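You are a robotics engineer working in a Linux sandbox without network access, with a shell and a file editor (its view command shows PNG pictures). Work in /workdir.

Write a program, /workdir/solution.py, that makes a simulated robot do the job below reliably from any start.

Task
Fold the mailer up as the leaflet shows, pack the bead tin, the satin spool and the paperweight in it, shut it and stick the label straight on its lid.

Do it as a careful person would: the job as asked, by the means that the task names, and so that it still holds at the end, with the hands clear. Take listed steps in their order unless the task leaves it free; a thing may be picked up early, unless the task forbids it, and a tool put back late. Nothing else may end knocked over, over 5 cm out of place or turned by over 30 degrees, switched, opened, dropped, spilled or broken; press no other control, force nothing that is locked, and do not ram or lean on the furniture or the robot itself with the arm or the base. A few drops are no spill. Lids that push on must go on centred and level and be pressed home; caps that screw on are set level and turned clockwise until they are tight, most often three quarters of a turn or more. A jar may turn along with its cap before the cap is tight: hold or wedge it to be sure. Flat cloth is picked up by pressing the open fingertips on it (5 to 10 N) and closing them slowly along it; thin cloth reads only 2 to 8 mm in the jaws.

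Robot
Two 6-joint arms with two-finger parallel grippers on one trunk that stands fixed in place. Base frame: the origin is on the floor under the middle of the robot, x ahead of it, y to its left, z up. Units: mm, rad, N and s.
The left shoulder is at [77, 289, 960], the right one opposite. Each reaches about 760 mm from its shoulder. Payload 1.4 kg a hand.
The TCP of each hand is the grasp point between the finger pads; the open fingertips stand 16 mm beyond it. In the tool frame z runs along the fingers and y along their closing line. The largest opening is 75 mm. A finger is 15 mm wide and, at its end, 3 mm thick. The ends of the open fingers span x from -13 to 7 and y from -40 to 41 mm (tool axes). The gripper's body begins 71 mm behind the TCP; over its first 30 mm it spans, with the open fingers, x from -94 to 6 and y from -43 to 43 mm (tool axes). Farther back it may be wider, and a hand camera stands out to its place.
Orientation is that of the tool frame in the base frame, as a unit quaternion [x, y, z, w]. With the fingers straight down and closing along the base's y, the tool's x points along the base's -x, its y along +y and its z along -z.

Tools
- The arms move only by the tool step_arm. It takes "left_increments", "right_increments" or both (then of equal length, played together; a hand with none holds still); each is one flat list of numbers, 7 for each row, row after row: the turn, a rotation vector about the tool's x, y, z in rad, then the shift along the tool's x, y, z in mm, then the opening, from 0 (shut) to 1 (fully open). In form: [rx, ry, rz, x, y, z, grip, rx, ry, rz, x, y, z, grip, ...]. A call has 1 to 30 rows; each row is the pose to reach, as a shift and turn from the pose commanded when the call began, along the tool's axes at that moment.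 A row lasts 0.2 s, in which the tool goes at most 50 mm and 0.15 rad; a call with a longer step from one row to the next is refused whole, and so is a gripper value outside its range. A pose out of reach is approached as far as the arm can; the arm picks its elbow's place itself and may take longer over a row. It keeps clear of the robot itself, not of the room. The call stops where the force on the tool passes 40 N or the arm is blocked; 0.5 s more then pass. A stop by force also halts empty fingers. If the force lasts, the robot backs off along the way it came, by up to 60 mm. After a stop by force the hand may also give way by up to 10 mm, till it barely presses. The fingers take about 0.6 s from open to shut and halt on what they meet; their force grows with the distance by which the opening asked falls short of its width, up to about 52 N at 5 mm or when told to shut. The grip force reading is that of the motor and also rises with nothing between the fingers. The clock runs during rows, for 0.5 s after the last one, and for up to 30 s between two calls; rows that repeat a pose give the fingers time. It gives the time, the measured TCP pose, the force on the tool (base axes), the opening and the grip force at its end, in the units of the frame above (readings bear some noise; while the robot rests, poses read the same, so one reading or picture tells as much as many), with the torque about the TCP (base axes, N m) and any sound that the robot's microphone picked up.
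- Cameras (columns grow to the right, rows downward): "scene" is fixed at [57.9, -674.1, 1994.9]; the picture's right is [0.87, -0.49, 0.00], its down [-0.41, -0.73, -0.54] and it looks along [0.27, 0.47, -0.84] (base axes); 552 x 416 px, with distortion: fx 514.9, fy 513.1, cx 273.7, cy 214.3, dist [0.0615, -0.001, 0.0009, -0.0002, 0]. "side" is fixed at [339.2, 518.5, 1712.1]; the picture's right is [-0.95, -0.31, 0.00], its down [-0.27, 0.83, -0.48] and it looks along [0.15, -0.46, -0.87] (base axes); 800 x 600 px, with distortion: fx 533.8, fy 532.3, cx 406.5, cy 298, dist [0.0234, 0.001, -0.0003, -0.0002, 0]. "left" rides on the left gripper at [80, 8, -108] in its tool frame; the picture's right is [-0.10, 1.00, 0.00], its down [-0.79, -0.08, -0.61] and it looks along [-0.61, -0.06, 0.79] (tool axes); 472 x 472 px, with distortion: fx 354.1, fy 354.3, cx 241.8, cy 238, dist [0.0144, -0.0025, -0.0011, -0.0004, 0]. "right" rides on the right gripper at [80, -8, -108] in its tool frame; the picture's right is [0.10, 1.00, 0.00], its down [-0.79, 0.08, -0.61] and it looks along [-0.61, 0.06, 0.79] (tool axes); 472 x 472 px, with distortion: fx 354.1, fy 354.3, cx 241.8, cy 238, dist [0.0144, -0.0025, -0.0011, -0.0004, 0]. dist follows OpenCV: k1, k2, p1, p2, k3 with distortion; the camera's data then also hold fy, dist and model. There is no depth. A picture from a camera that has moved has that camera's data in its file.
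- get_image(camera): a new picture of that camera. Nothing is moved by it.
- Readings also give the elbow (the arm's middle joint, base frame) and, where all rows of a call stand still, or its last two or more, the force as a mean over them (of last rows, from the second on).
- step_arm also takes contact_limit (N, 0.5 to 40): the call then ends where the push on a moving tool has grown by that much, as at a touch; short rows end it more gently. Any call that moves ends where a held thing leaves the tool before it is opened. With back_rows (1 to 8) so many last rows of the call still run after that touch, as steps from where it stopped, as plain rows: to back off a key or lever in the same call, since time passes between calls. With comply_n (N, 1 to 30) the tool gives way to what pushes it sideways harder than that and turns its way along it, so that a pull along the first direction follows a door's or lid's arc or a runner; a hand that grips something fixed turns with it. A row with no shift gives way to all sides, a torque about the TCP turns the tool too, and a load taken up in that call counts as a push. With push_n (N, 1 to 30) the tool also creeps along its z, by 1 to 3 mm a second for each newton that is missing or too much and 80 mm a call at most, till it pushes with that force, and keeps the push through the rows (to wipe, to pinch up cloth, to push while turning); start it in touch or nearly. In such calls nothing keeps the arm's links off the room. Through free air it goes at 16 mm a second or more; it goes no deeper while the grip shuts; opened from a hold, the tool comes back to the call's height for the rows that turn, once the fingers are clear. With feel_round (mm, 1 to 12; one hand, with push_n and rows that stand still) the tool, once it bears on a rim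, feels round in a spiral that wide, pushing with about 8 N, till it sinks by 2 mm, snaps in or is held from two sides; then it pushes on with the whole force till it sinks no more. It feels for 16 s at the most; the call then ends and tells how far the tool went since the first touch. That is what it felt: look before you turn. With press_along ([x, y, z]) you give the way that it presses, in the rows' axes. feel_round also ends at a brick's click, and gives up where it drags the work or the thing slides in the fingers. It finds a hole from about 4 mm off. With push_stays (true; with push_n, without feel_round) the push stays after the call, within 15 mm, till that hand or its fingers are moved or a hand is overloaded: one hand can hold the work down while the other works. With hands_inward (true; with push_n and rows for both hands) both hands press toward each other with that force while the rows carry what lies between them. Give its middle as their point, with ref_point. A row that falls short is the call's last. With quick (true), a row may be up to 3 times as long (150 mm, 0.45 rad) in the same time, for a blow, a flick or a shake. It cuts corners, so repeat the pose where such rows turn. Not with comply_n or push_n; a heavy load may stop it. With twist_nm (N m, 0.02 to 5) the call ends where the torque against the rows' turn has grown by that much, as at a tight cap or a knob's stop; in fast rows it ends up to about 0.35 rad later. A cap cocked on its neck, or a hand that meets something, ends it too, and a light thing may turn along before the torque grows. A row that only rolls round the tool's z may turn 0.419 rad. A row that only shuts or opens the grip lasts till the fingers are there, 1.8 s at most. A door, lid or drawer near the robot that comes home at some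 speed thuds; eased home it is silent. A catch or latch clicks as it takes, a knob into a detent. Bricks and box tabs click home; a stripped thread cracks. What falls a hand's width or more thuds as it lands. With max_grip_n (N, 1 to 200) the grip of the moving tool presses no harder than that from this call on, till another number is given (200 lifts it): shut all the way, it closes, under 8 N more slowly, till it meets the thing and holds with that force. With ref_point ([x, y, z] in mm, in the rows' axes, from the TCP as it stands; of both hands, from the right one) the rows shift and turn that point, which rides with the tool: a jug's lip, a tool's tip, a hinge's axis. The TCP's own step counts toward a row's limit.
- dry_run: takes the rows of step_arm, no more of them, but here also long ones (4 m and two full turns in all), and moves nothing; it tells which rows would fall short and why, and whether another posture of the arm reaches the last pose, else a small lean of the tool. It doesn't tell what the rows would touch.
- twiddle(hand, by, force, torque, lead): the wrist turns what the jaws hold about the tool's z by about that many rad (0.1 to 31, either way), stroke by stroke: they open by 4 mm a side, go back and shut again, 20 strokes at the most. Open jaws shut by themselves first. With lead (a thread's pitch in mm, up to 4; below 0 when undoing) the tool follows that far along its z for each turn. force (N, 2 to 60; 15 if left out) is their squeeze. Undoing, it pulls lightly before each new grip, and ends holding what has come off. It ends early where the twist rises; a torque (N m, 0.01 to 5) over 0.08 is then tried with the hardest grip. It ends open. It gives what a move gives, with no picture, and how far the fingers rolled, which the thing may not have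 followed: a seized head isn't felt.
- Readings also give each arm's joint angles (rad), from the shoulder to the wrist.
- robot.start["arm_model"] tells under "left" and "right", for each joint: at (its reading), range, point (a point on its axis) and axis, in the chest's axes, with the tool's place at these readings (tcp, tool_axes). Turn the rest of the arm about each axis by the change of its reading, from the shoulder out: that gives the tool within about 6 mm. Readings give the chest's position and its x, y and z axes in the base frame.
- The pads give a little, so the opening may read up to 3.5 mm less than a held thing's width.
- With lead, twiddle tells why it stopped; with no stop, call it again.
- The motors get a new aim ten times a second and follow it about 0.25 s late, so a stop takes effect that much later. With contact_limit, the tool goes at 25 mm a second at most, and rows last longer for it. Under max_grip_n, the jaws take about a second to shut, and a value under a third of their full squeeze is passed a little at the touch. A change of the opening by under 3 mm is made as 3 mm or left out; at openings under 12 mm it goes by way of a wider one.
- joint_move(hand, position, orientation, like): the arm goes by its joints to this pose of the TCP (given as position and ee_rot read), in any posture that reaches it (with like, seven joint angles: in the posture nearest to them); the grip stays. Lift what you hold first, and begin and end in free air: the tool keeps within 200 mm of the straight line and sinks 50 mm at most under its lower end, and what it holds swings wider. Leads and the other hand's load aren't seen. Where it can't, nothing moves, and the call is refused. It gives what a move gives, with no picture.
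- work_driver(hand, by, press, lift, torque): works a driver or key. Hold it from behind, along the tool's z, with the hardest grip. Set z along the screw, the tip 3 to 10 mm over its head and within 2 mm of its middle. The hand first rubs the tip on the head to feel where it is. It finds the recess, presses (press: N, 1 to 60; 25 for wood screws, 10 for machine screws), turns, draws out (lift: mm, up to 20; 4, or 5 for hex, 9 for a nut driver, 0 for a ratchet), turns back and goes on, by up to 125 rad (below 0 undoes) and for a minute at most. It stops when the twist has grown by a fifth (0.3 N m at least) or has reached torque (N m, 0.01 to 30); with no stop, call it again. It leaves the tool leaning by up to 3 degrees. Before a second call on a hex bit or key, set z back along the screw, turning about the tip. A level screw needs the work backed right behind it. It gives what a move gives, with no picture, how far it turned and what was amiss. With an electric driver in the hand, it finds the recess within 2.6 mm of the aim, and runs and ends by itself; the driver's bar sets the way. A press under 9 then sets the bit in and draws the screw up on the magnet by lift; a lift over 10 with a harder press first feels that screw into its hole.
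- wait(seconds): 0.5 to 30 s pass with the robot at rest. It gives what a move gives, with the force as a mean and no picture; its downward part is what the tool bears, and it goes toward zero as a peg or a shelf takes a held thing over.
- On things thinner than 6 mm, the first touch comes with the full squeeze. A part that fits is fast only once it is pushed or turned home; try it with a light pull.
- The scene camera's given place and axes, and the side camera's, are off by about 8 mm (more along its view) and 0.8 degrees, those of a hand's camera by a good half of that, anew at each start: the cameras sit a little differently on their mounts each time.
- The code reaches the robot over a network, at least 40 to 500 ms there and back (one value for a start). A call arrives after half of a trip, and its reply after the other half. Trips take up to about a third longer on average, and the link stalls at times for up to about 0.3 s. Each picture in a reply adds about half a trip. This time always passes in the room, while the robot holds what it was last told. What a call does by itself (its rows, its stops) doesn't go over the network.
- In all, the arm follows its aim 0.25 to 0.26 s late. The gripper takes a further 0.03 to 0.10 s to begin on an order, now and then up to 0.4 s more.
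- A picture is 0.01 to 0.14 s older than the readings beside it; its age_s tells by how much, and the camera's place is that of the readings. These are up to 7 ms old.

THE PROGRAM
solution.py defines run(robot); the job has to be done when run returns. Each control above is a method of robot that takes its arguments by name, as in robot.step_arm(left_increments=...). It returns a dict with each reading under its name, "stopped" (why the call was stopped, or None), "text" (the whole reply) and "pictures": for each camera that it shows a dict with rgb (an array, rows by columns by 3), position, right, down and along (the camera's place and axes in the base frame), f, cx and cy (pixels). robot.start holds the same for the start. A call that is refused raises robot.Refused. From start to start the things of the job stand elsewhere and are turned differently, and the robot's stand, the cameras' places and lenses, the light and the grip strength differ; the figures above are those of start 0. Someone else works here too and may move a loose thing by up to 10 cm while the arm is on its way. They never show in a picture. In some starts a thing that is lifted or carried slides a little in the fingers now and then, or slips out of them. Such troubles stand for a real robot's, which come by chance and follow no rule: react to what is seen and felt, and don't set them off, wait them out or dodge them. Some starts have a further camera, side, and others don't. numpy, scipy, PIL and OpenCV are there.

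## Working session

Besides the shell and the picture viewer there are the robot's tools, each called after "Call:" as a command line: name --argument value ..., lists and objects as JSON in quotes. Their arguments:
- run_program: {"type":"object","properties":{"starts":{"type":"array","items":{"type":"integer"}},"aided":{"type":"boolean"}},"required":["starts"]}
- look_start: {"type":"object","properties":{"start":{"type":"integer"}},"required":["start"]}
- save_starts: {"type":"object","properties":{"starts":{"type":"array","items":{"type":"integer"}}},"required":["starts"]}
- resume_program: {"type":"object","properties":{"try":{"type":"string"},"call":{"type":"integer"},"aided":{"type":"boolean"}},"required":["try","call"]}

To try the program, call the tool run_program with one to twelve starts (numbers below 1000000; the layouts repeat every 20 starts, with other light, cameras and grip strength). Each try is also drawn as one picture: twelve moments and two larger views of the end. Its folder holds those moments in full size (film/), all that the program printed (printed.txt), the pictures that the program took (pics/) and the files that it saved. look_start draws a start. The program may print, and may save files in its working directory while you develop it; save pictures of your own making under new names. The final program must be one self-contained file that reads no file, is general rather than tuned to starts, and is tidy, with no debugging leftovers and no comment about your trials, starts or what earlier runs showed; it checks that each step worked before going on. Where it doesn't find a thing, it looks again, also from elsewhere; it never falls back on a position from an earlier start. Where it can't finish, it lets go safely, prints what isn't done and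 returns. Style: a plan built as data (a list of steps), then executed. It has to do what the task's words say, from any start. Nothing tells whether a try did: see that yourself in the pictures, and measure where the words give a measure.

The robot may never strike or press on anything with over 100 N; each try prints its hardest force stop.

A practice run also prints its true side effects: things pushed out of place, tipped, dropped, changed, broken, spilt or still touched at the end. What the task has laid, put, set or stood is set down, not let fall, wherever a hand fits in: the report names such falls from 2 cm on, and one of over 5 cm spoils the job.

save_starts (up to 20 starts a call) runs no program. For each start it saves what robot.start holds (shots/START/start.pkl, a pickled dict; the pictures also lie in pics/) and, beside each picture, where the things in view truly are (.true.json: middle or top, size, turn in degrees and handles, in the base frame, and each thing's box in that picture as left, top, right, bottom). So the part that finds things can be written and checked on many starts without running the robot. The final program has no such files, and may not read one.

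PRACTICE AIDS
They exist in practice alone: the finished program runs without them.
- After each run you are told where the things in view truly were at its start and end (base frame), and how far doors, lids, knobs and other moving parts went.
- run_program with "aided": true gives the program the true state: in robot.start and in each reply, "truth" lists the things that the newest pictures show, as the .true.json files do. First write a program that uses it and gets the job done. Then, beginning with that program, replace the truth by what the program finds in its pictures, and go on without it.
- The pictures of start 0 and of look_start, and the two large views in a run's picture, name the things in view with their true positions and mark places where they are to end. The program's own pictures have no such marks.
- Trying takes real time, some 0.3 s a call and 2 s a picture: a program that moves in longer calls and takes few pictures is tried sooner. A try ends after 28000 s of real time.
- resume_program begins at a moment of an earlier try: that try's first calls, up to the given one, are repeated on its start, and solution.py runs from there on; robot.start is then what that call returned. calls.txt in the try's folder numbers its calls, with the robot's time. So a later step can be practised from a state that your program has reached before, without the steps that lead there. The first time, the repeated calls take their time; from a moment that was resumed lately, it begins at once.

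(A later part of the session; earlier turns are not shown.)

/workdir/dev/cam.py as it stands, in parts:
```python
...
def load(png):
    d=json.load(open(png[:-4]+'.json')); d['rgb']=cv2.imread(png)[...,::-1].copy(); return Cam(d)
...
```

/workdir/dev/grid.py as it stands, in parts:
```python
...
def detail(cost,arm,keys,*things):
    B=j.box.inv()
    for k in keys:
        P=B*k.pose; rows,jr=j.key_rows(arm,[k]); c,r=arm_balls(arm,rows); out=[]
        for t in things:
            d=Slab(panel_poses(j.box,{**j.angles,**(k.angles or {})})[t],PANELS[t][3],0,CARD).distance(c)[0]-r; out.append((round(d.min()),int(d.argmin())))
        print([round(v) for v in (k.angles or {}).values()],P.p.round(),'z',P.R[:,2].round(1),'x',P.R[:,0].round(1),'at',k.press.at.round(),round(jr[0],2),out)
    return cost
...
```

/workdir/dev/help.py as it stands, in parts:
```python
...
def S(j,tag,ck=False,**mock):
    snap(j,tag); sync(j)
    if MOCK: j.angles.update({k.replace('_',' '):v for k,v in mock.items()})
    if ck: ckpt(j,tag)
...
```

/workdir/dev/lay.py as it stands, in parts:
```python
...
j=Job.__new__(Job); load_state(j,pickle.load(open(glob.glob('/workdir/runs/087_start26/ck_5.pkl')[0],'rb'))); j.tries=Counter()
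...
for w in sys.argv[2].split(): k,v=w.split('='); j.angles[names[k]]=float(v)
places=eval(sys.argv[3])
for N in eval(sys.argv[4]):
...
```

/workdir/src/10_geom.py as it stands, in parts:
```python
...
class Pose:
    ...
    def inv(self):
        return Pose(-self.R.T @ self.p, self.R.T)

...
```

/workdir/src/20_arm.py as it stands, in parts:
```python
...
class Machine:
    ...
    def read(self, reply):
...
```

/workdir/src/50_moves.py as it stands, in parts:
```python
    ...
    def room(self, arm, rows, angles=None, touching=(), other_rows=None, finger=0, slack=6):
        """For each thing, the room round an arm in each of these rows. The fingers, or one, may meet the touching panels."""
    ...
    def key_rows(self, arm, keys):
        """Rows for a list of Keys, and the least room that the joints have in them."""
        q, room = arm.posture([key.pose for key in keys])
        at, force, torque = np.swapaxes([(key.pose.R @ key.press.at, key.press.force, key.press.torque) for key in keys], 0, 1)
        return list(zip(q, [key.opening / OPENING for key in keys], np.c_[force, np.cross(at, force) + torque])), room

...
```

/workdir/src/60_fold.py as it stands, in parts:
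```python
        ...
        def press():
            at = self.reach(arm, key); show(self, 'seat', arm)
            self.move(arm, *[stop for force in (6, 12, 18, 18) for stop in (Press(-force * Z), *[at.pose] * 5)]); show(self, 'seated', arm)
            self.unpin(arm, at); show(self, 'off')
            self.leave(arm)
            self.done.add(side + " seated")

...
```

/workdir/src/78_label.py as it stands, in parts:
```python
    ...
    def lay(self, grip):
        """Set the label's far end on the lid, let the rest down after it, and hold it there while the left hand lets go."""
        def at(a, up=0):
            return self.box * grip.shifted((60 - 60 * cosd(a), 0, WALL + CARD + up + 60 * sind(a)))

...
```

```bash
cd /workdir; export OMP_NUM_THREADS=1 OPENBLAS_NUM_THREADS=1; cat /tmp/g1 /tmp/g2 | tail -n 20; cat >> /tmp/x.py <<'E'
E
python3 - <<'E'
s=open('/workdir/dev/lay.py').read()
s=s.replace("places=eval(sys.argv[3])",'''def detail(arm,cost,keys,touch):
    B=j.box.inv()
    for k in keys or []:
        P=B*k.pose; rows,jr=j.key_rows(arm,[k]); r=j.room(arm,rows,k.angles,touch,[])
        print([round(v) for v in (k.angles or {}).values()],P.p.round(),'z',P.R[:,2].round(1),'x',P.R[:,0].round(1),'at',k.press.at.round(),round(k.slant),round(jr[0],2),rows[0][0].round(1),[(round(g[0]),n) for g,n in sorted((tuple(g),n) for n,g in r.items())[:3]])
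    return cost
places=eval(sys.argv[3])''')
open('/workdir/dev/lay.py','w').write(s)
E
pkill -f dev/lay.py; A='fw=88 bw=80 Lfe=-7 Lbe=-24 Rfe=-19 Rbe=87'; python3 dev/lay.py 'detail(j.left,*j.push_keys(j.left,"left back ear",(67,127),"left back ear",88,(0,0),lambda a,l:{},["left back ear"],[]),["left back ear"])' "$A" '[(400,40,22)]' '[14,7]'; python3 -c "
import pickle;S=pickle.load(open('/workdir/runs/087_start26/ck_5.pkl','rb'));print(S['arms'][0]['limits'])"
```

```text
 1 415,120: 99 | 325,100: 42 | 360,110: 41 | 385,120: 61 | 400,130: 99 | 390,130: 99
 4 385,160: 99 | 355,150: 48 | 400,170: 88 | 395,180: 73 | 390,180: 99 | 400,190: 99
14 375,110: 64 | 365,110: 83 | 390,110: 99 | 395,120: 85 | 390,110: 99 | 400, 90: 31
19 385,200: 57 | 365,200: 99 | 400,200: 15 | 395,200: 99 | 390,180: 37 | 370,170: 32
 9 355,250: 99 | 355,250: 99 | 390,250: 99 | 395,250: 99 | 400,240: 77 | 400,240: 26
 6 385, 20: 49 | 365, 20: 99 | 400, 40: 99 | 395, 40: 53 | 400, 40: 46 | 400, 40: 44
10 385, 30: 13 | 365, 30: 13 | 400, 40: 23 | 395, 30: 21 | 400, 30: 36 | 400, 20: 44
 8 385,130: 11 | 365,130: 12 | 400,110: 11 | 395,100: 11 | 400, 90: 12 | 400, 80: 16
 0 385, 60: 99 | 365, 60: 99 | 400, 50: 99 | 395, 40: 39 | 400, 40: 41 | 400, 40: 16
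 5 385, 50: 26 | 365, 50: 99 | 400, 60: 99 | 395, 50: 60 | 400, 40: 67 | 400, 40: 42
 7 385,110: 12 | 365,110: 11 | 400,100: 11 | 395, 80: 11 | 400, 60: 14 | 390, 50: 17
11 385, 70: 17 | 365, 70: 21 | 400, 70: 26 | 395, 60: 36 | 380, 40: 43 | 370, 40: 32
12 405,110: 24 | 395,110: 25 | 400,100: 99 | 405,110: 58 | 400,100: 54 | 400, 90: 42
13 375,120: 37 | 365,120: 44 | 400,130: 45 | 395,130: 37 | 400,130: 24 | 400,120: 15
[-38] [103. 121.  33.] z [-0.5 -0.3 -0.8] x [-0.9  0.1  0.5] at [0. 0. 0.] 0 0.01 [-0.1  1.3  0.8  1.5  1.1  0.2] [(8, 'left lid wing'), (10, 'feeder'), (43, 'table')]
[-38] [ 88. 113.   8.] z [-0.5 -0.3 -0.8] x [-0.9  0.1  0.5] at [  6.   6. -12.] 8 0.14 [-0.   1.2  1.   1.4  1.1  0.3] [(-2, 'left lid wing'), (11, 'feeder'), (19, 'table')]
[-26] [ 83. 119.   9.] z [-0.4 -0.4 -0.8] x [-0.9  0.1  0.4] at [  6.   6. -10.] 11 0.49 [-0.1  1.   1.4  1.1  1.   0.3] [(-12, 'left lid wing'), (-4, 'feeder'), (27, 'table')]
[-15] [ 77. 123.  10.] z [-0.2 -0.6 -0.8] x [-1.   0.2  0.1] at [  6. -11. -29.] 18 0.86 [-0.1  0.8  1.7  0.7  0.9  0.1] [(-5, 'feeder'), (0, 'left lid wing'), (30, 'left wall top')]
[-3] [ 70. 126.  12.] z [-0.  -0.7 -0.7] x [-0.8  0.4 -0.5] at [  6.  -6. -12.] 31 0.72 [-0.2  0.7  2.1  0.2  0.8 -0.4] [(-5, 'left lid wing'), (-3, 'feeder'), (23, 'left outer wall')]
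[8] [ 60. 128.  13.] z [ 0.2 -0.7 -0.7] x [-0.6  0.4 -0.6] at [ 6. -5. -9.] 33 0.66 [-0.1  0.5  2.4 -0.2  0.9 -0.3] [(-5, 'left lid wing'), (15, 'feeder'), (20, 'left outer wall')]
[20] [ 50. 127.  15.] z [ 0.3 -0.7 -0.6] x [-0.6  0.4 -0.7] at [ 6. -5. -8.] 31 0.46 [-0.1  0.5  2.6 -0.5  1.  -0.2] [(12, 'left lid wing'), (14, 'table'), (21, 'left outer wall')]
[31] [ 40. 124.  17.] z [ 0.3 -0.7 -0.6] x [-0.6  0.4 -0.7] at [ 6. -4. -6.] 19 0.42 [-0.   0.4  2.6 -0.6  1.  -0.2] [(12, 'left lid wing'), (15, 'table'), (23, 'left outer wall')]
[42] [ 31. 119.  18.] z [ 0.3 -0.7 -0.6] x [-0.6  0.4 -0.7] at [-10.  -6. -13.] 8 0.39 [-0.   0.4  2.7 -0.6  1.  -0.2] [(14, 'left lid wing'), (17, 'table'), (24, 'left outer wall')]
[54] [ 25. 113.  19.] z [ 0.3 -0.7 -0.6] x [-0.6  0.4 -0.7] at [-14.  -6. -11.] 1 0.37 [ 0.   0.4  2.7 -0.6  1.  -0.2] [(14, 'left lid wing'), (17, 'table'), (25, 'left inner wall')]
[65] [ 21. 108.  20.] z [ 0.3 -0.7 -0.6] x [-0.3  0.6 -0.8] at [-16.  -7. -14.] 7 0.33 [ 0.1  0.4  2.7 -0.7  1.1 -0.4] [(13, 'left lid wing'), (16, 'table'), (27, 'left outer wall')]
[77] [ 17. 101.  21.] z [ 0.3 -0.7 -0.6] x [-0.1  0.6 -0.8] at [-9. -4. -4.] 3 0.3 [ 0.2  0.4  2.8 -0.7  1.1 -0.6] [(18, 'table'), (27, 'left outer wall'), (27, 'left front ear')]
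[88] [15. 92. 21.] z [ 0.3 -0.7 -0.6] x [ 0.1  0.7 -0.7] at [-7. -3. -1.] 2 0.28 [ 0.2  0.4  2.8 -0.8  1.2 -0.7] [(21, 'left front ear'), (23, 'feeder'), (24, 'table')]
[77] [ 17. 101.  21.] z [ 0.3 -0.7 -0.6] x [-0.1  0.6 -0.8] at [-9. -4. -4.] 3 0.3 [ 0.2  0.4  2.8 -0.7  1.1 -0.6] [(18, 'table'), (27, 'left outer wall'), (27, 'left front ear')]
[65] [ 21. 108.  20.] z [ 0.3 -0.7 -0.6] x [-0.3  0.6 -0.8] at [-16.  -7. -14.] 7 0.33 [ 0.1  0.4  2.7 -0.7  1.1 -0.4] [(13, 'left lid wing'), (16, 'table'), (27, 'left outer wall')]
[54] [ 25. 113.  19.] z [ 0.3 -0.7 -0.6] x [-0.5  0.4 -0.7] at [-14.  -6. -11.] 1 0.37 [ 0.   0.4  2.7 -0.6  1.  -0.2] [(14, 'left lid wing'), (17, 'table'), (25, 'left inner wall')]
[43] [ 31. 119.  18.] z [ 0.3 -0.7 -0.6] x [-0.6  0.4 -0.7] at [-11.  -6. -13.] 8 0.39 [-0.   0.4  2.7 -0.6  1.  -0.2] [(15, 'left lid wing'), (17, 'table'), (24, 'left outer wall')]
[31] [ 40. 124.  17.] z [ 0.3 -0.7 -0.6] x [-0.6  0.4 -0.7] at [ 6. -4. -6.] 19 0.42 [-0.   0.4  2.6 -0.6  1.  -0.2] [(12, 'left lid wing'), (15, 'table'), (23, 'left outer wall')]
[31] [ 31. 145.  36.] z [ 0.3 -0.7 -0.6] x [-0.6  0.4 -0.7] at [0. 0. 0.] 0 0.37 [-0.1  0.3  2.7 -0.4  0.9 -0.3] [(28, 'stand'), (29, 'feeder'), (35, 'table')]
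14 390,110: 99
[-38] [100. 132.  27.] z [-0.3 -0.7 -0.6] x [-0.9  0.1  0.3] at [0. 0. 0.] 0 0.55 [-0.2  1.1  1.4  1.   0.7  0.1] [(24, 'table'), (28, 'left lid wing'), (29, 'feeder')]
[-38] [ 91. 111.   8.] z [-0.3 -0.7 -0.6] x [-0.9  0.1  0.3] at [  6.   6. -11.] 28 0.67 [-0.2  1.1  1.4  0.9  0.7  0.2] [(4, 'table'), (12, 'left lid wing'), (28, 'feeder')]
[-26] [ 83. 118.   9.] z [-0.3 -0.7 -0.6] x [-0.9  0.1  0.3] at [ 6.  5. -9.] 16 0.67 [-0.2  1.   1.5  0.8  0.7  0.2] [(6, 'table'), (18, 'left lid wing'), (23, 'feeder')]
[-15] [ 75. 123.  11.] z [-0.2 -0.7 -0.7] x [-1.   0.2  0.1] at [  6.  -8. -18.] 10 0.68 [-0.2  0.9  1.7  0.6  0.7  0.1] [(19, 'left lid wing'), (21, 'table'), (27, 'left outer wall')]
[-3] [ 70. 126.  12.] z [-0.  -0.8 -0.6] x [-0.9  0.2 -0.2] at [  6.  -7. -15.] 25 0.69 [-0.2  0.7  2.   0.2  0.7 -0. ] [(14, 'left lid wing'), (22, 'left outer wall'), (23, 'left wall top')]
[8] [ 59. 128.  13.] z [-0.  -0.8 -0.6] x [-1.   0.1 -0.1] at [  6.  -6. -12.] 12 0.69 [-0.2  0.7  2.1  0.1  0.7  0.2] [(19, 'left outer wall'), (23, 'left wall top'), (23, 'left lid wing')]
[20] [ 49. 127.  15.] z [-0.  -0.8 -0.6] x [-1.  0.  0.] at [ 6. -3. -3.] 2 0.69 [-0.2  0.7  2.2  0.1  0.7  0.3] [(21, 'left outer wall'), (25, 'left wall top'), (27, 'left inner wall')]
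[31] [ 41. 125.  17.] z [-0.  -0.8 -0.6] x [-1.  0.  0.] at [ 6. -3. -1.] 2 0.69 [-0.2  0.7  2.2  0.   0.7  0.4] [(23, 'left outer wall'), (27, 'left lid wing'), (28, 'left wall top')]
[42] [ 33. 121.  18.] z [-0.  -0.8 -0.6] x [-1.  0. -0.] at [ 6. -3. -0.] 2 0.7 [-0.2  0.7  2.2  0.   0.7  0.4] [(23, 'left lid wing'), (24, 'left outer wall'), (30, 'left wall top')]
[54] [ 26. 115.  19.] z [-0.  -0.8 -0.6] x [-1. -0.  0.] at [ 6. -3. -0.] 2 0.7 [-0.1  0.7  2.3 -0.   0.7  0.4] [(19, 'left lid wing'), (25, 'left outer wall'), (33, 'left wall top')]
[65] [ 21. 108.  20.] z [-0.  -0.8 -0.6] x [-1.  -0.2  0.2] at [ 6. -3.  0.] 1 0.7 [-0.1  0.7  2.3 -0.1  0.7  0.7] [(22, 'table'), (24, 'left outer wall'), (24, 'left lid wing')]
[77] [ 17. 100.  21.] z [-0.  -0.8 -0.6] x [-0.9 -0.2  0.3] at [ 6. -3.  0.] 1 0.71 [-0.1  0.7  2.3 -0.1  0.7  0.8] [(18, 'table'), (22, 'left lid wing'), (24, 'left outer wall')]
[88] [15. 91. 21.] z [ 0.  -0.8 -0.6] x [-0.9 -0.2  0.3] at [ 6. -3.  0.] 1 0.72 [-0.1  0.7  2.3 -0.2  0.8  0.9] [(16, 'left lid wing'), (18, 'table'), (24, 'left inner wall')]
[77] [ 17. 100.  21.] z [-0.  -0.8 -0.6] x [-0.9 -0.2  0.3] at [ 6. -3.  0.] 1 0.71 [-0.1  0.7  2.3 -0.1  0.7  0.8] [(18, 'table'), (22, 'left lid wing'), (24, 'left outer wall')]
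[65] [ 21. 108.  20.] z [-0.  -0.8 -0.6] x [-1.  -0.2  0.2] at [ 6. -3.  0.] 1 0.7 [-0.1  0.7  2.3 -0.1  0.7  0.7] [(22, 'table'), (24, 'left outer wall'), (24, 'left lid wing')]
[54] [ 26. 115.  19.] z [-0.  -0.8 -0.6] x [-1. -0.  0.] at [ 6. -3. -0.] 2 0.7 [-0.1  0.7  2.3 -0.   0.7  0.5] [(19, 'left lid wing'), (25, 'left outer wall'), (33, 'left wall top')]
[43] [ 33. 120.  18.] z [-0.  -0.8 -0.6] x [-1.  0. -0.] at [ 6. -3. -0.] 2 0.7 [-0.2  0.7  2.2  0.   0.7  0.4] [(23, 'left lid wing'), (24, 'left outer wall'), (30, 'left wall top')]
[31] [ 41. 125.  17.] z [-0.  -0.8 -0.6] x [-1.  0.  0.] at [ 6. -3. -1.] 2 0.69 [-0.2  0.7  2.2  0.   0.7  0.4] [(23, 'left outer wall'), (27, 'left lid wing'), (28, 'left wall top')]
[31] [ 41. 148.  36.] z [-0.  -0.8 -0.6] x [-1.  0.  0.] at [0. 0. 0.] 0 0.68 [-0.2  0.6  2.2  0.2  0.7  0.3] [(42, 'left inner wall'), (42, 'left wall top'), (43, 'left outer wall')]
 7 400,100: 11
[[-2.58309  3.01942]
 [-1.53589  2.05949]
 [ 0.03491  3.05433]
 [-1.53589  1.53589]
 [ 0.03491  3.10669]
 [-2.05949  2.05949]]
```

```bash
cd /workdir && wc -l src/*.py && cat src/60_fold.py
```

```text
   107 src/10_geom.py
    91 src/15_cam.py
   283 src/20_arm.py
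    99 src/30_blank.py
   136 src/32_model.py
    87 src/34_find.py
   134 src/36_see.py
    21 src/40_job.py
   186 src/45_look.py
   176 src/50_moves.py
   109 src/55_shift.py
   401 src/60_fold.py
    66 src/70_pack.py
    75 src/75_lid.py
    70 src/78_label.py
   122 src/80_plan.py
    12 src/90_run.py
  2175 total

    # ------------------------------------------------------------ ways to fold

    def follow(self, arm, keys, step=4.0):
        """Play a stroke; the other hand, if it pins the mailer, braces against it."""
        rows = {arm: arm.line(*[stop for key in keys for stop in (key.opening, key.press, key.pose)], step=step)}
        if self.down:
            holder = self.other(arm)
            rows[holder], pose = [], holder.goal
            for q, _, wrench in rows[arm]:
                brace = self.bracing(pose, self.down, Key(Pose(arm.true_chain(q)[0]), 0, Press(wrench[:3])))
                rows[holder].append((holder.aim, holder.grip, brace.wrench(pose)))
        try:
            self.play(rows)
        except Slipped:
            self.follow(arm, keys[-1:] * 3)

    def pin(self, arm, key, down):
        """Hold the mailer down with the fingertips."""
        self.travel(arm, key.backed(45).pose, key.opening)
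        self.move(arm, key.backed(8).pose, step=10)
        if key.pinch:
            self.move(arm, key.pose, key.pose, 0.0, *[key.pose] * 4, step=4)
        self.move(arm, key.pose, Press(-down * Z), key.pose, key.pose, step=3)
        self.holder, self.down = arm.name, down

    def unpin(self, arm, key):
        if key.pinch:
            self.move(arm, Press(), arm.goal, arm.goal, key.opening, *[arm.goal] * 3)
        self.move(arm, Press(), arm.goal, arm.goal.shifted(6 * Z), arm.goal.shifted(-45 * arm.goal.R[:, 2]), step=8)
        self.holder, self.down = None, 0

    def catch_key(self, name, along, length, R, angle, out=0.0, up=0.0, squeeze=0.0, down=0.0, lift=0.0):
        """The outer fingertip of the open hand against a panel's far edge. R is given in the crease's frame."""
        crease, opening = self.crease(name, along), 24.0
        corner = vec(-6 * np.sign(R[2, 0]) * min(1, 7 * abs(R[2, 0])), opening / 2 * np.sign(R[0, 1]), 0)
        radial = vec(cosd(angle), 0, sind(angle))
        edge = length * radial + vec(out, 0, up - CARD / 2 + 2.7 * abs(R[2, 1]))
        force = lift * np.cross(radial, Y) - squeeze * radial - down * Z
        return Key(crease * Pose(edge - R @ corner, R), opening, Press(crease.R @ force, corner), {name: angle})

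    def touch_keys(self, name, spot, Rs, opening, finger, angles, moment=0.0, about=None):
        """For each of these turns of the hand, the Key with a fingertip (0: both) at a spot of a panel, where it touches
        the face or its rim, and presses so as to turn the crease named by about. A moment below 0 is one on the inner face."""
        poses = panel_poses(self.box, {**self.angles, **angles})
        panel, crease = poses[name], poses[PANELS[about or name][0]] * CREASES[about or name]
        way = np.copysign(1, moment)
        panel = panel * Pose((0, 0, CARD * (way < 0)), np.diag([1, 1, way]))
        points, directions = np.hstack([finger_edges(opening, side) for side in ((finger,) if finger else (-1, 1))])
        face = COVER if name == "lid" and self.angles["tuck"] < 20 else PANELS[name][3]
        tip, outline, each = vec(0, opening / 2 * finger, 0), Slab(Pose(), face, -99, 99), np.arange(len(Rs))
        local = vec(*spot, 0) + (points - tip) @ Rs.swapaxes(1, 2) @ panel.R
        beyond = local[..., :2] @ outline.normals.T - outline.offsets
        heights = np.where(beyond.max(axis=2) <= 0, local[..., 2], -1000)
        first, near = heights.argmax(axis=1), heights > heights.max(axis=1, keepdims=True) - 0.3
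        places, at = panel((*spot, 0)) - np.outer(heights[each, first], panel.R[:, 2]) - Rs @ tip, near @ points / near.sum(axis=1)[:, None]
        places[:, 2] = np.maximum(places[:, 2], TABLE - (Rs[:, 2] @ points.T).min(axis=1))
        rims = np.cross(Z, outline.normals[beyond[each, first].argmax(axis=1)] @ np.eye(2, 3)) @ panel.R.T
        across = unit(np.cross(rims, (Rs @ directions[first, :, None])[..., 0]))
        normals = np.where(points[first, 2:] < 0, across * np.sign(across @ panel.R[:, 2:]), panel.R[:, 2])
        levers = way * np.cross(places + (Rs @ at[..., None])[..., 0] - crease.p, crease.R[:, 1])
        slants = np.degrees(np.arccos(np.clip((normals * unit(levers)).sum(axis=1), -1, 1)))
        ways = unit(normals + 0.22 * unit(levers))
        forces = ways * abs(moment) / np.maximum((ways * levers).sum(axis=1), 0.4 * np.linalg.norm(levers, axis=1))[:, None]
        return [Key(Pose(p, R), opening, Press(f, a), angles, slant) for p, R, f, a, slant in zip(places, Rs, forces, at, slants)]

    def best_turns(self, arm, stages, touching, finger, other_rows, depth):
        """From Keys for each stage of a stroke, choose one a stage: with room, square to the panel, and turning little."""
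        totals, paths, last = None, None, None
        for keys in stages:
            keys = [key for key in keys if key.slant < 58 and key.press.at[2] > -depth and key.pose((0, 0, -85))[2] > TABLE + 25]
            rows, joints = self.key_rows(arm, keys) if keys else ([], np.zeros(0))
            fit = np.nonzero(joints > 0.08)[0]
            if not len(fit):
                return np.inf, None
            keys, rows = [keys[i] for i in fit], [rows[i] for i in fit]
            room = np.min([120 * joints[fit], *self.room(arm, rows, keys[0].angles, touching, other_rows, finger).values()], axis=0)
            costs = np.maximum(0, 22 - room) ** 2 / 12 + [max(0, key.slant - 15) ** 2 / 90 + (key.press.at[2] / 12) ** 2 for key in keys]
            q = np.array([row[0] for row in rows])
            if paths is None:
                totals, paths = costs, [[key] for key in keys]
            else:
                change = (((q[:, None] - last)[..., 3:] / 0.3) ** 2).sum(axis=2)
                both = totals + change + 0.1 * change ** 2
                totals, paths = costs + both.min(axis=1), [paths[i] + [key] for i, key in zip(both.argmin(axis=1), keys)]
            last = q
        return totals.min() / len(stages), paths[totals.argmin()]

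    def push_keys(self, arm, name, spot, about, peak, grip, bends, touching, other_rows):
        """A stroke that folds a crease up to the peak and lets it spring back: (cost, keys). Panels between bend under load."""
        start = self.angles[about]
        moment = strength(about) * (1 if peak > start else -0.4)

        def keys_at(Rs, a, load):
            angles = {about: a, **bends(a, load)}
            return self.touch_keys(name, spot, Rs, *grip, angles, float(load) * moment, about)

        radius = CREASES[about].inv()((*spot, 0))[0]
        angles = self.to_and_fro(start, peak, max(7, np.degrees(10 / radius)))
        marks = np.linspace(min(angles)[0], max(angles)[0], 3 + int(abs(peak - start) / (20 if "back ear" in name else 28)))
        loads = np.interp(marks, *np.transpose(sorted(angles[:np.argmax([load for _, load in angles]) + 1])))
        cost, path = self.best_turns(arm, [keys_at(self.box.R @ HANDS, *state) for state in zip(marks, loads)], touching, grip[1], other_rows, 15 if "ear" in name else 32)
        if path is None:
            return cost, None
        joints = arm.posture([key.pose for key in path])[0].T
        keys = [keys_at(arm.true_chain(vec(*[np.interp(a, marks, q) for q in joints]))[1][None], a, load)[0] for a, load in angles]
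        keys[[a for a, _ in angles].index(peak)].peak = True
        keys = [keys[0].backed(30), *keys, keys[-1].backed(30)]
        return cost + max(0, 8 - self.rate(arm, keys, touching)[0]) ** 2 / 12, keys

    def push(self, places, about, peak, pin_spots, grips=((0, 0),), bends=lambda a, load: {}, also=(), dwell=0, down=14.0):
        """Fold a crease by pushing at one of these (arm, panel, spot), while the other hand pins the mailer."""
        tried = [(*self.push_keys(arm, name, spot, about, peak, grip, bends, [name, *also], []), arm, name, spot, grip)
                 for arm, name, spot in places for grip in grips]
        best = (np.inf,)
        for cost, keys, arm, name, spot, grip in sorted(tried, key=lambda t: t[0])[:6]:
            if cost + 2 < best[0]:
                holder = self.other(arm)
                score, pin = self.best_pin(holder, pin_spots, down, keys)
                if pin and score < 8:
                    cost, keys = self.push_keys(arm, name, spot, about, peak, grip, bends, [name, *also], self.key_rows(holder, [pin])[0])
                    score, pin = self.best_pin(holder, pin_spots, down, keys) if keys else (-np.inf, None)
                best = min(best, (cost + max(0, 16 - score) ** 2 / 20, arm, keys, pin, name, grip, score), key=lambda b: b[0])
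        LOG('  push', about, round(peak), [round(t[0], 1) for t in tried], best[0], best[4:], best[0] < 99 and (best[1].name, self.rate(best[1], best[2], [best[4], *also]), 'slant', [round(k.slant) for k in best[2][2::3]]))
        return best[0], lambda: self.perform(*best[1:4], down, dwell)

    def stroke(self, options, touching, spots, down=14.0, at_peak=None):
        """Of these (arm, keys), play the one that leaves most room, while the other hand pins the mailer at one of the spots."""
        rated = sorted(((*self.rate(arm, keys, touching), i) for i, (arm, keys) in enumerate(options)), key=lambda r: -min(r[0], 16) + 0.01 * r[2])
        best = (-np.inf,)
        for room, what, i in rated[:5]:
            if min(room, 16) > best[0] + 2 and room > -20:
                arm, keys = options[i]
                score, pin = self.best_pin(self.other(arm), spots, down, keys)
                best = max(best, (min(room, score, 16), i, pin, room, what), key=lambda b: b[0])
        LOG('  stroke', touching, best[:2], best[3:], [(round(r[0]), r[1], r[2]) for r in rated[:6]])
        return 16 - best[0], lambda: self.perform(*options[best[1]], best[2], down, at_peak=at_peak)

    def enter(self, arm, keys):
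        """Begin a stroke. If it begins by catching an edge, do that till the edge stays on the fingertip. Tells which Key is next."""
        held = [i + 1 for i, key in enumerate(keys) if key.holds]
        for _ in range(5):
            self.travel(arm, keys[0].pose, keys[0].opening)
            if not held:
                return 1
            self.follow(arm, keys[1:held[0]]); show(self,'caught',arm)
            if np.linalg.norm(arm.pose.p - arm.goal.p) < 14:
                return held[0]
            self.move(arm, arm.goal.shifted(20 * Z), Press(), arm.goal.shifted(25 * Z), step=8)
        raise Failed("the card's edge keeps slipping off the finger")

    def track(self, arm, keys):
        """Play a stroke a little at a time, waiting for the card, and aim off by what the fingertips miss. Tells how far off."""
        off, part = np.zeros(3), []
        for i, key in enumerate(keys):
            part.append(key)
            if len(part) < 2 and not (key.firm or key.peak):
                continue
            for _ in range(4):
                self.follow(arm, [step.aimed(off) for step in part]); (i // 2 % PARTS == 0 or key.peak or _) and show(self,str([round(v) for k,v in (key.angles or {}).items()][:2]),arm)
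                miss, way = key.pose.p - arm.pose.p, unit(key.press.force)
                there, blocked = miss @ way < (2.5 if key.firm or key.peak else 6), (arm.felt - key.press.force) @ way > 9
                if blocked and not there and i > 0.7 * len(keys):
                    return off
                if not (blocked or there and key.peak):
                    off = off + 0.7 * miss
                    across = off - off @ way * way
                    off = np.clip(off @ way, -15, 40) * way + across / max(1, np.linalg.norm(across) / 14)
                if there or blocked:
                    break
                part = [key, key]
            if miss @ way > 12 and not key.peak:
                raise Failed("the card does not give way")
            part = []
        return off

    def perform(self, arm, keys, pin, down, dwell=0, at_peak=None):
        """Pin the mailer, play a stroke with a pause at its peak, and take both hands away."""
        holder, top = self.other(arm), [key.peak for key in keys].index(True) + 1
        self.stirred |= set(keys[top - 1].angles)
        self.pin(holder, pin, down); show(self,'pin',holder)
        off = self.track(arm, keys[self.enter(arm, keys):top])
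        if dwell:
            self.read(self.robot.wait(seconds=dwell))
        rest = [key.aimed(off * 0.5 ** (i + 1)) for i, key in enumerate(keys[top:])]
        if at_peak:
            at_peak(arm)
        self.follow(arm, rest, step=7); show(self,'off')
        self.angles.update({name: a if at_peak else max(self.angles[name], rest_after(a) + min(8, dwell / 2)) for name, a in keys[top - 1].angles.items()})
        self.leave(arm)
        self.unpin(holder, pin)
        self.leave(holder)

    def to_and_fro(self, start, peak, short=8.0):
        """Angles up from a little short of where a crease rests and back to short of where it will, with the share of its full load."""
        if peak < start:
            out = [(a, np.clip((a - start) / (peak - start), 0, 1)) for a in np.linspace(start + short, peak, 6)]
            return out + out[-2:0:-1]
        rest = max(start, rest_after(peak))
        up = np.linspace(start - short if start else 0, peak, 2 + int((peak - start) / 11))
        back = np.linspace(peak, rest - short, 3 + int((peak - rest) / 14))[1:]
        return [(a, np.clip((a - start) / max(10, peak_for(start) - start), 0, 1)) for a in up] + [(a, max(0, (a - rest) / (peak - rest))) for a in back]

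    def lift_keys(self, name, along, length, R, peak):
        """Catch a flat panel's far edge with a fingertip, lift it till it takes a set, and let it down again."""
        key, lift = partial(self.catch_key, name, along, length, R), strength(name) / length
        keys = [key(0, 5, 30), key(0, 5, 5), key(0, 5), key(0, 5, 0, 0, 4), key(0, 0, 0, 11, 4), key(0, 0, 0, 11, 4)]
        for a in np.arange(0, peak + 1, 7):
            keys.append(key(a, 0, 0, np.interp(a, (0, 7, 30, 60), (9, 8, 5.5, 2.5)), 0, lift * min(1, a / 14)))
            keys[-1].holds, keys[-1].peak = a == 21, a == peak
        rest = rest_after(peak)
        return keys + [key(a, 0, 0, 2) for a in np.linspace(peak, rest, 4)[1:]] + [key(rest), key(rest, 7)]

    def around(self, keys, away):
        """A stroke with its way in from above and its way out."""
        return [keys[0].shifted(away + 30 * Z), keys[0].shifted(away), *keys, keys[-1].shifted(away), keys[-1].shifted(away + 30 * Z)]

    def astride(self, name, spot, R, angles, opening=0.0, force=(0, 0, 0)):
        """The Key with the pads either side of a panel's spot. R is given in the flat blank's frame."""
        panel = panel_poses(self.box, {**self.angles, **angles})[name]
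        return Key(panel * Pose(vec(*spot, CARD / 2) - R @ PAD, R), opening, Press(panel.R @ force, PAD), angles)

    def ear_keys(self, ear, tilt):
        """Catch a flat ear's edge so that it takes a set, get the outer finger under it, and lift it to a tilt."""
        (x, y), crease, start, keys = np.sign(PANELS[ear][1]), self.crease(ear), self.angles[ear], []
        if start < 10:
            start, keys = 8, self.lift_keys(ear, 11 * x * y, 50.4, turn(Y, 10) @ hand(-90 * y), 28)
            keys[10].peak = False
        for t in np.linspace(0, 1, 6):
            a, R = start - 8 + t * (tilt + 8 - start), turn(Y, 10 + t * (80 - tilt)) @ hand(-90 * y)
            spot = CREASES[ear]((47 - 12 * t, (11 - 18 * t) * x * y, 0))[:2]
            keys += self.touch_keys(ear, spot, (crease.R @ R)[None], 24, np.sign(R[0, 1]), {ear: a}, min(1, 2 * t) * strength(ear))
            if len(keys) == 1:
                keys = self.around(keys, 4 * crease.R[:, 0])[:3]
        return keys

    def scoop_keys(self, ear, tilt, roll, peak):
        """Slide the outer finger in under a lifted back ear, and lift the back wall with it."""
        y, axis, low = np.sign(PANELS[ear][1][1]), self.crease("back wall"), self.angles["back wall"]
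        keys = self.ear_keys(ear, tilt) if low < 8 else []
        R = self.crease(ear).R @ turn(Y, 90 - tilt) @ hand(-90 * y)
        place, corner = self.box((98, y * (EAR_Y + 4), 2.7 * cosd(tilt))), vec(0, -12 * np.sign(R[2, 1]), 0)
        keys += [Key(Pose(place - R @ corner, R), 24, Press(-push * y * self.box.R[:, 1], corner), {ear: tilt}) for push in (2, 4)]
        for a, load in self.to_and_fro(0, peak)[1:]:
            raised, rolled = hinge(axis.p, -axis.R[:, 1], a), turn(-axis.R[:, 1], roll * a) @ R
            force = load * strength("back wall") / 40 * raised.R @ self.box.R @ vec(0, -0.8 * y, 1)
            keys.append(Key(Pose(raised(place) - rolled @ corner, rolled), 24, Press(force, corner), {"back wall": a, ear: tilt}))
            keys[-1].peak = a == peak
        return keys + [keys[-1].backed(50)]

    def handle_keys(self, ear, tilt, spins, peak):
        """Pinch a lifted front ear, raise the front wall by it, and leave the ear flat again."""
        y, low, keys, gone = np.sign(PANELS[ear][1][1]), self.angles["front wall"], self.ear_keys(ear, tilt), 0

        def pinch(a, e, spin, load=0.0, opening=0.0):
            R = CREASES[ear].R @ turn(Y, 90) @ hand(-90 * y) @ turn(Y, -spin)
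            force = turn(X, -y * e) @ Z * load * strength("front wall") / 41
            return self.astride(ear, (-95, y * 112), R, {"front wall": a, ear: e}, opening, force)

        near = pinch(low, tilt, spins[0], opening=14)
        keys += [near.shifted(near.pose.R[:, 1] * 5 * np.sign(near.pose.R[2, 1]))] + [pinch(low, tilt, spins[0])] * 4
        for a, load in self.to_and_fro(low, peak, -4)[1:]:
            gone = max(gone, (a - low) / (peak - low))
            keys.append(pinch(a, tilt - (tilt + 12) * gone ** 1.5, np.interp(gone, (0, 1), spins), load))
            keys[-1].peak = a == peak
        free = pinch(a, 0, spins[1], opening=20)
        return keys + [pinch(a, 0, spins[1]), free, free, free.backed(45)]

    def start_wall(self, end):
        """Raise a flat wall part way by one of its ears."""
        ears, x = [f"{arm.name} {end} ear" for arm in self.arms], 1 if end == "back" else -1
        if end == "back":
            strokes = [partial(self.scoop_keys, tilt=tilt, roll=roll, peak=76) for tilt in (38, 32, 45) for roll in (0.6, 0.52, 0.45)]
        else:
            strokes = [partial(self.handle_keys, tilt=tilt, spins=spins, peak=100) for tilt in (48, 58) for spins in product((20, 0), (45, 60, 75, 30))]
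        return self.stroke([(arm, stroke(ear)) for stroke in strokes for arm, ear in zip(self.arms, ears)], ears + [end + " wall"],
                           [(x * u, v) for u in (35, 22, 10, -10) for v in (-70, -45, -20, 0, 20, 45, 70)], 16)

    def flap_spots(self):
        return [(x, s * y) for x in (-15, 15) for y in (40, 130, 160, 185) for s in (-1, 1)]

    def wall_stroke(self, end):
        """How far to fold a wall and how long to hold it there. Folded ears would meet the floor beyond the upright."""
        return ({"front": 97, "back": 93}[end], 0) if max(self.angles[f"{side} {end} ear"] for side in SIDES) > 45 else ({"front": 152, "back": 170}[end], 13)

    def raise_front(self):
        (peak, dwell), places = self.wall_stroke("front"), [(arm, "front wall", (-101, y)) for arm in self.arms for y in (-28, 28)]
        return self.push(places, "front wall", peak, self.flap_spots(), ((24, 1), (24, -1)), dwell=dwell, down=20)

    def lift_back(self):
        """Push at the tuck flap, as long as the lid hangs over the back wall."""
        places = [(arm, "lid", (x, arm.side * 55)) for arm in self.arms for x in (238, 250)]
        return self.push(places, "back wall", 122, self.flap_spots(), bends=lambda a, load: {"lid": self.angles["lid"] + 8 * load}, also=["tuck"])

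    def raise_back(self):
        """Push at the lid's root. The lid comes to lie on the front wall, which bends it back."""
        def bends(a, load):
            root, front = HALF_X + WALL * cosd(a), self.angles["front wall"]
            over = np.degrees(np.arctan2(WALL * (sind(front) - sind(a)) + 3, -HALF_X - WALL * cosd(front) - root)) % 360
            return {"lid": min(self.angles["lid"], over - a) if a > 120 else self.angles["lid"]}

        peak, dwell = self.wall_stroke("back")
        places = [(arm, "lid", (x, arm.side * y)) for arm in self.arms for x, y in ((130, 62), (142, 62), (130, 40))]
        return self.push(places, "back wall", peak, self.flap_spots(), bends=bends, also=["left lid wing", "right lid wing"], dwell=dwell, down=18)

    def fold_ear(self, ear, peak=150):
        """Push at the ear's foot, where that does not tip its wall."""
        (x, y), dwell = np.sign(PANELS[ear][1]), 0 if peak < 150 else 4 if self.angles[ear] < 60 else 25
        return self.push([(arm, ear, (x * 67, y * 127)) for arm in self.arms], ear, peak, self.flap_spots(), dwell=dwell, down=12)

    def flap_angles(self, side, outer, rolled):
        return {side + " outer wall": outer, side + " wall top": rolled / 2, side + " inner wall": rolled / 2}

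    def start_side(self, side):
        """Catch a side flap's far edge and crease its inner wall."""
        s, inner = 1 if side == "left" else -1, side + " inner wall"
        strokes = [self.lift_keys(inner, along, 61.4, turn(Y, 10) @ hand(-90 * s), 77) for along in (0, -12, 12)]
        return self.stroke([(getattr(self, side), keys + [keys[-1].backed(45)]) for keys in strokes], [inner], self.flap_spots(), 16)

    def roll_keys(self, side, x, pitch):
        """Push a side flap up and over with the inner finger, and bring it down towards the outer one. A flap that has been
        rolled before and has sprung up again is stood upright by the outer finger."""
        def turned(lean, a):
            return crease.R @ turn(Y, lean) @ hand(-90 * s) @ turn(Y, np.interp(a, (5, 70), (0, -pitch)))

        s, inner, outer = SIDES[side], side + " inner wall", side + " outer wall"
        low, bent, crease = self.angles[outer], self.rolled(side), self.crease(outer)
        again, finger, keys = bent > 75, -np.sign((crease.R.T @ turned(0, 0))[0, 1]), []
        if again:
            for a in np.linspace(low - 7, 91, 3 + int((91 - low) / 9)):
                R, load = turned(np.interp(a, (45, 91), (40, 24)), 91), max(a - low, 1) / (91 - low)
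                keys += self.touch_keys(outer, (x, s * 136), R[None], 72, -finger, self.flap_angles(side, a, bent), load * strength(outer))
            states, reaches = [(91, b, b > bent) for b in np.arange(172, bent - 14, -8)[::-1]], ((195, 236, 263), (196, 208, 194))
        else:
            states = [(low, bent - 10, 0), (low, bent, 0), (low, bent + 10, 0.5)] + [(a, bent + 22, 1) for a in np.linspace(low + 2, 91, 3 + int((91 - low) / 9))]
            states, reaches = states + [(91, b, 1) for b in np.arange(172, bent + 26, -8)[::-1]], ((40, 70, 140, 185, 215, 270), (207, 198, 198, 207, 207, 192))
        for a, b, load in states:
            lean = np.interp(a + b, (45, 120, 195, 245), (34, 20, 18, 0))
            R, spot = turned(lean, a), (np.interp(a, (5, 70), (x / 2, x)), s * np.interp(a + b, *reaches))
            key, = self.touch_keys(inner, spot, R[None], 0, finger, self.flap_angles(side, a, b), load * strength(outer), outer if a < 91 else inner)
            tip, reach = key.pose.p, (0.5 - crease.inv()(key.pose.p)[0]) / cosd(lean)
            key.opening = np.interp(a + b, (70, 140), (14, 60)) if a < 91 else min(72, reach + np.interp(b, (80, 100), (15, 0)))
            key.press.at[1] += key.opening / 2 * finger
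            key.pose.p = tip - R @ vec(0, key.opening / 2 * finger, 0)
            if a == 91:
                key.press.force = key.press.force * Z - 2.3 * crease.R[:, 0]
            keys.append(key)
        keys[-1].peak = True
        free = Key(keys[-1].pose.shifted(3 * crease.R[:, 0]), 26, angles=keys[-1].angles)
        return [keys[0].backed(35), keys[0].backed(15)] + keys + [free, free.shifted(45 * Z - 25 * free.pose.R[:, 2])]

    def nibble(self, arm):
        """Pinch a rolled side till its tabs are over their slots, ease off, and rock it till they click in."""
        clicks = self.clicks
        for _ in range(3):
            self.press_on(arm, 0.0, Press(), *[arm.goal] * 6, max_grip_n=200); show(self, 'pinch', arm)
            self.press_on(arm, 0.0, *[arm.goal] * 4, max_grip_n=4); LOG('  eased', arm.squeeze)
            if arm.squeeze < 13 and arm.opening < 11:
                break
            self.press_on(arm, 14.0, *[arm.goal] * 5, max_grip_n=200)
        for force, grip in ((0, 4), (4, 4), (4, 4), (7, 4), (7, 4), (11, 8), (14, 11)):
            if self.clicks < clicks + 2 and 6 < arm.opening < 11 and arm.pose.p[2] > TABLE + 12:
                at = Pose(arm.pose.p, arm.goal.R)
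                self.press_on(arm, Press(-force * Z), *[at * hinge(PAD, Y, a) for a in (6, -6, 6, -6, 0)], swing=3, max_grip_n=grip); show(self, 'rock', arm)
        self.press_on(arm, Press(), *[Pose(arm.pose.p, arm.goal.R)] * 2)
        self.press_on(arm, max(14, arm.opening + 4), *[arm.goal] * 5, max_grip_n=200)
        if self.clicks > clicks:
            self.done.add(arm.name + " tabs")

    def side_stroke(self, side, strokes):
        self.done -= {side + " tabs", side + " seated"}
        return self.stroke([(getattr(self, side), strokes(side, x, pitch)) for x in (-18, -26, -10) for pitch in (20, 26, 32)],
                           [f"{side} {name}" for name in ("inner wall", "wall top", "outer wall", "front ear", "back ear")], "front wall", 8, self.nibble)

    def roll_side(self, side):
        return self.side_stroke(side, self.roll_keys)

    def pinch_keys(self, side, x, pitch):
        """Come down astride a side that is rolled, but whose tabs are not in."""
        R = self.box.R @ turn(Z, 90 * SIDES[side]) @ hand(-90 * SIDES[side]) @ turn(Y, -pitch)
        key = Key(Pose(self.box((x, SIDES[side] * 84, 30)), R), 30, angles=self.flap_angles(side, 90, 180))
        keys = [key.backed(60), key.backed(40), key.backed(20), key, key.backed(0), key.backed(60)]
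        key.peak = True
        return keys

    def pinch_side(self, side):
        return self.side_stroke(side, self.pinch_keys)

    def seat(self, side):
        """Press on a rolled side, so that its tabs go all the way into their slots."""
        def press():
            at = self.reach(arm, key); show(self, 'seat', arm)
            self.move(arm, *[stop for force in (6, 12, 18, 18) for stop in (Press(-force * Z), *[at.pose] * 5)]); show(self, 'seated', arm)
            self.unpin(arm, at); show(self, 'off')
            self.leave(arm)
            self.done.add(side + " seated")

        keys = [(arm, Key(self.box * Pose((x, SIDES[side] * 82, WALL + CARD + 1), hand(yaw) @ turn(X, lean)), 0), abs(lean) / 5 + abs(x) / 10)
                for arm in self.arms for x in (0, -15, -28) for yaw in (-90, -70, 70, 90) for lean in (-12, 0, 12)]
        cost, arm, key = self.best_key(keys, [f"{side} {name}" for name in ("wall top", "inner wall", "outer wall", "front ear", "back ear")])
        return cost, press
```

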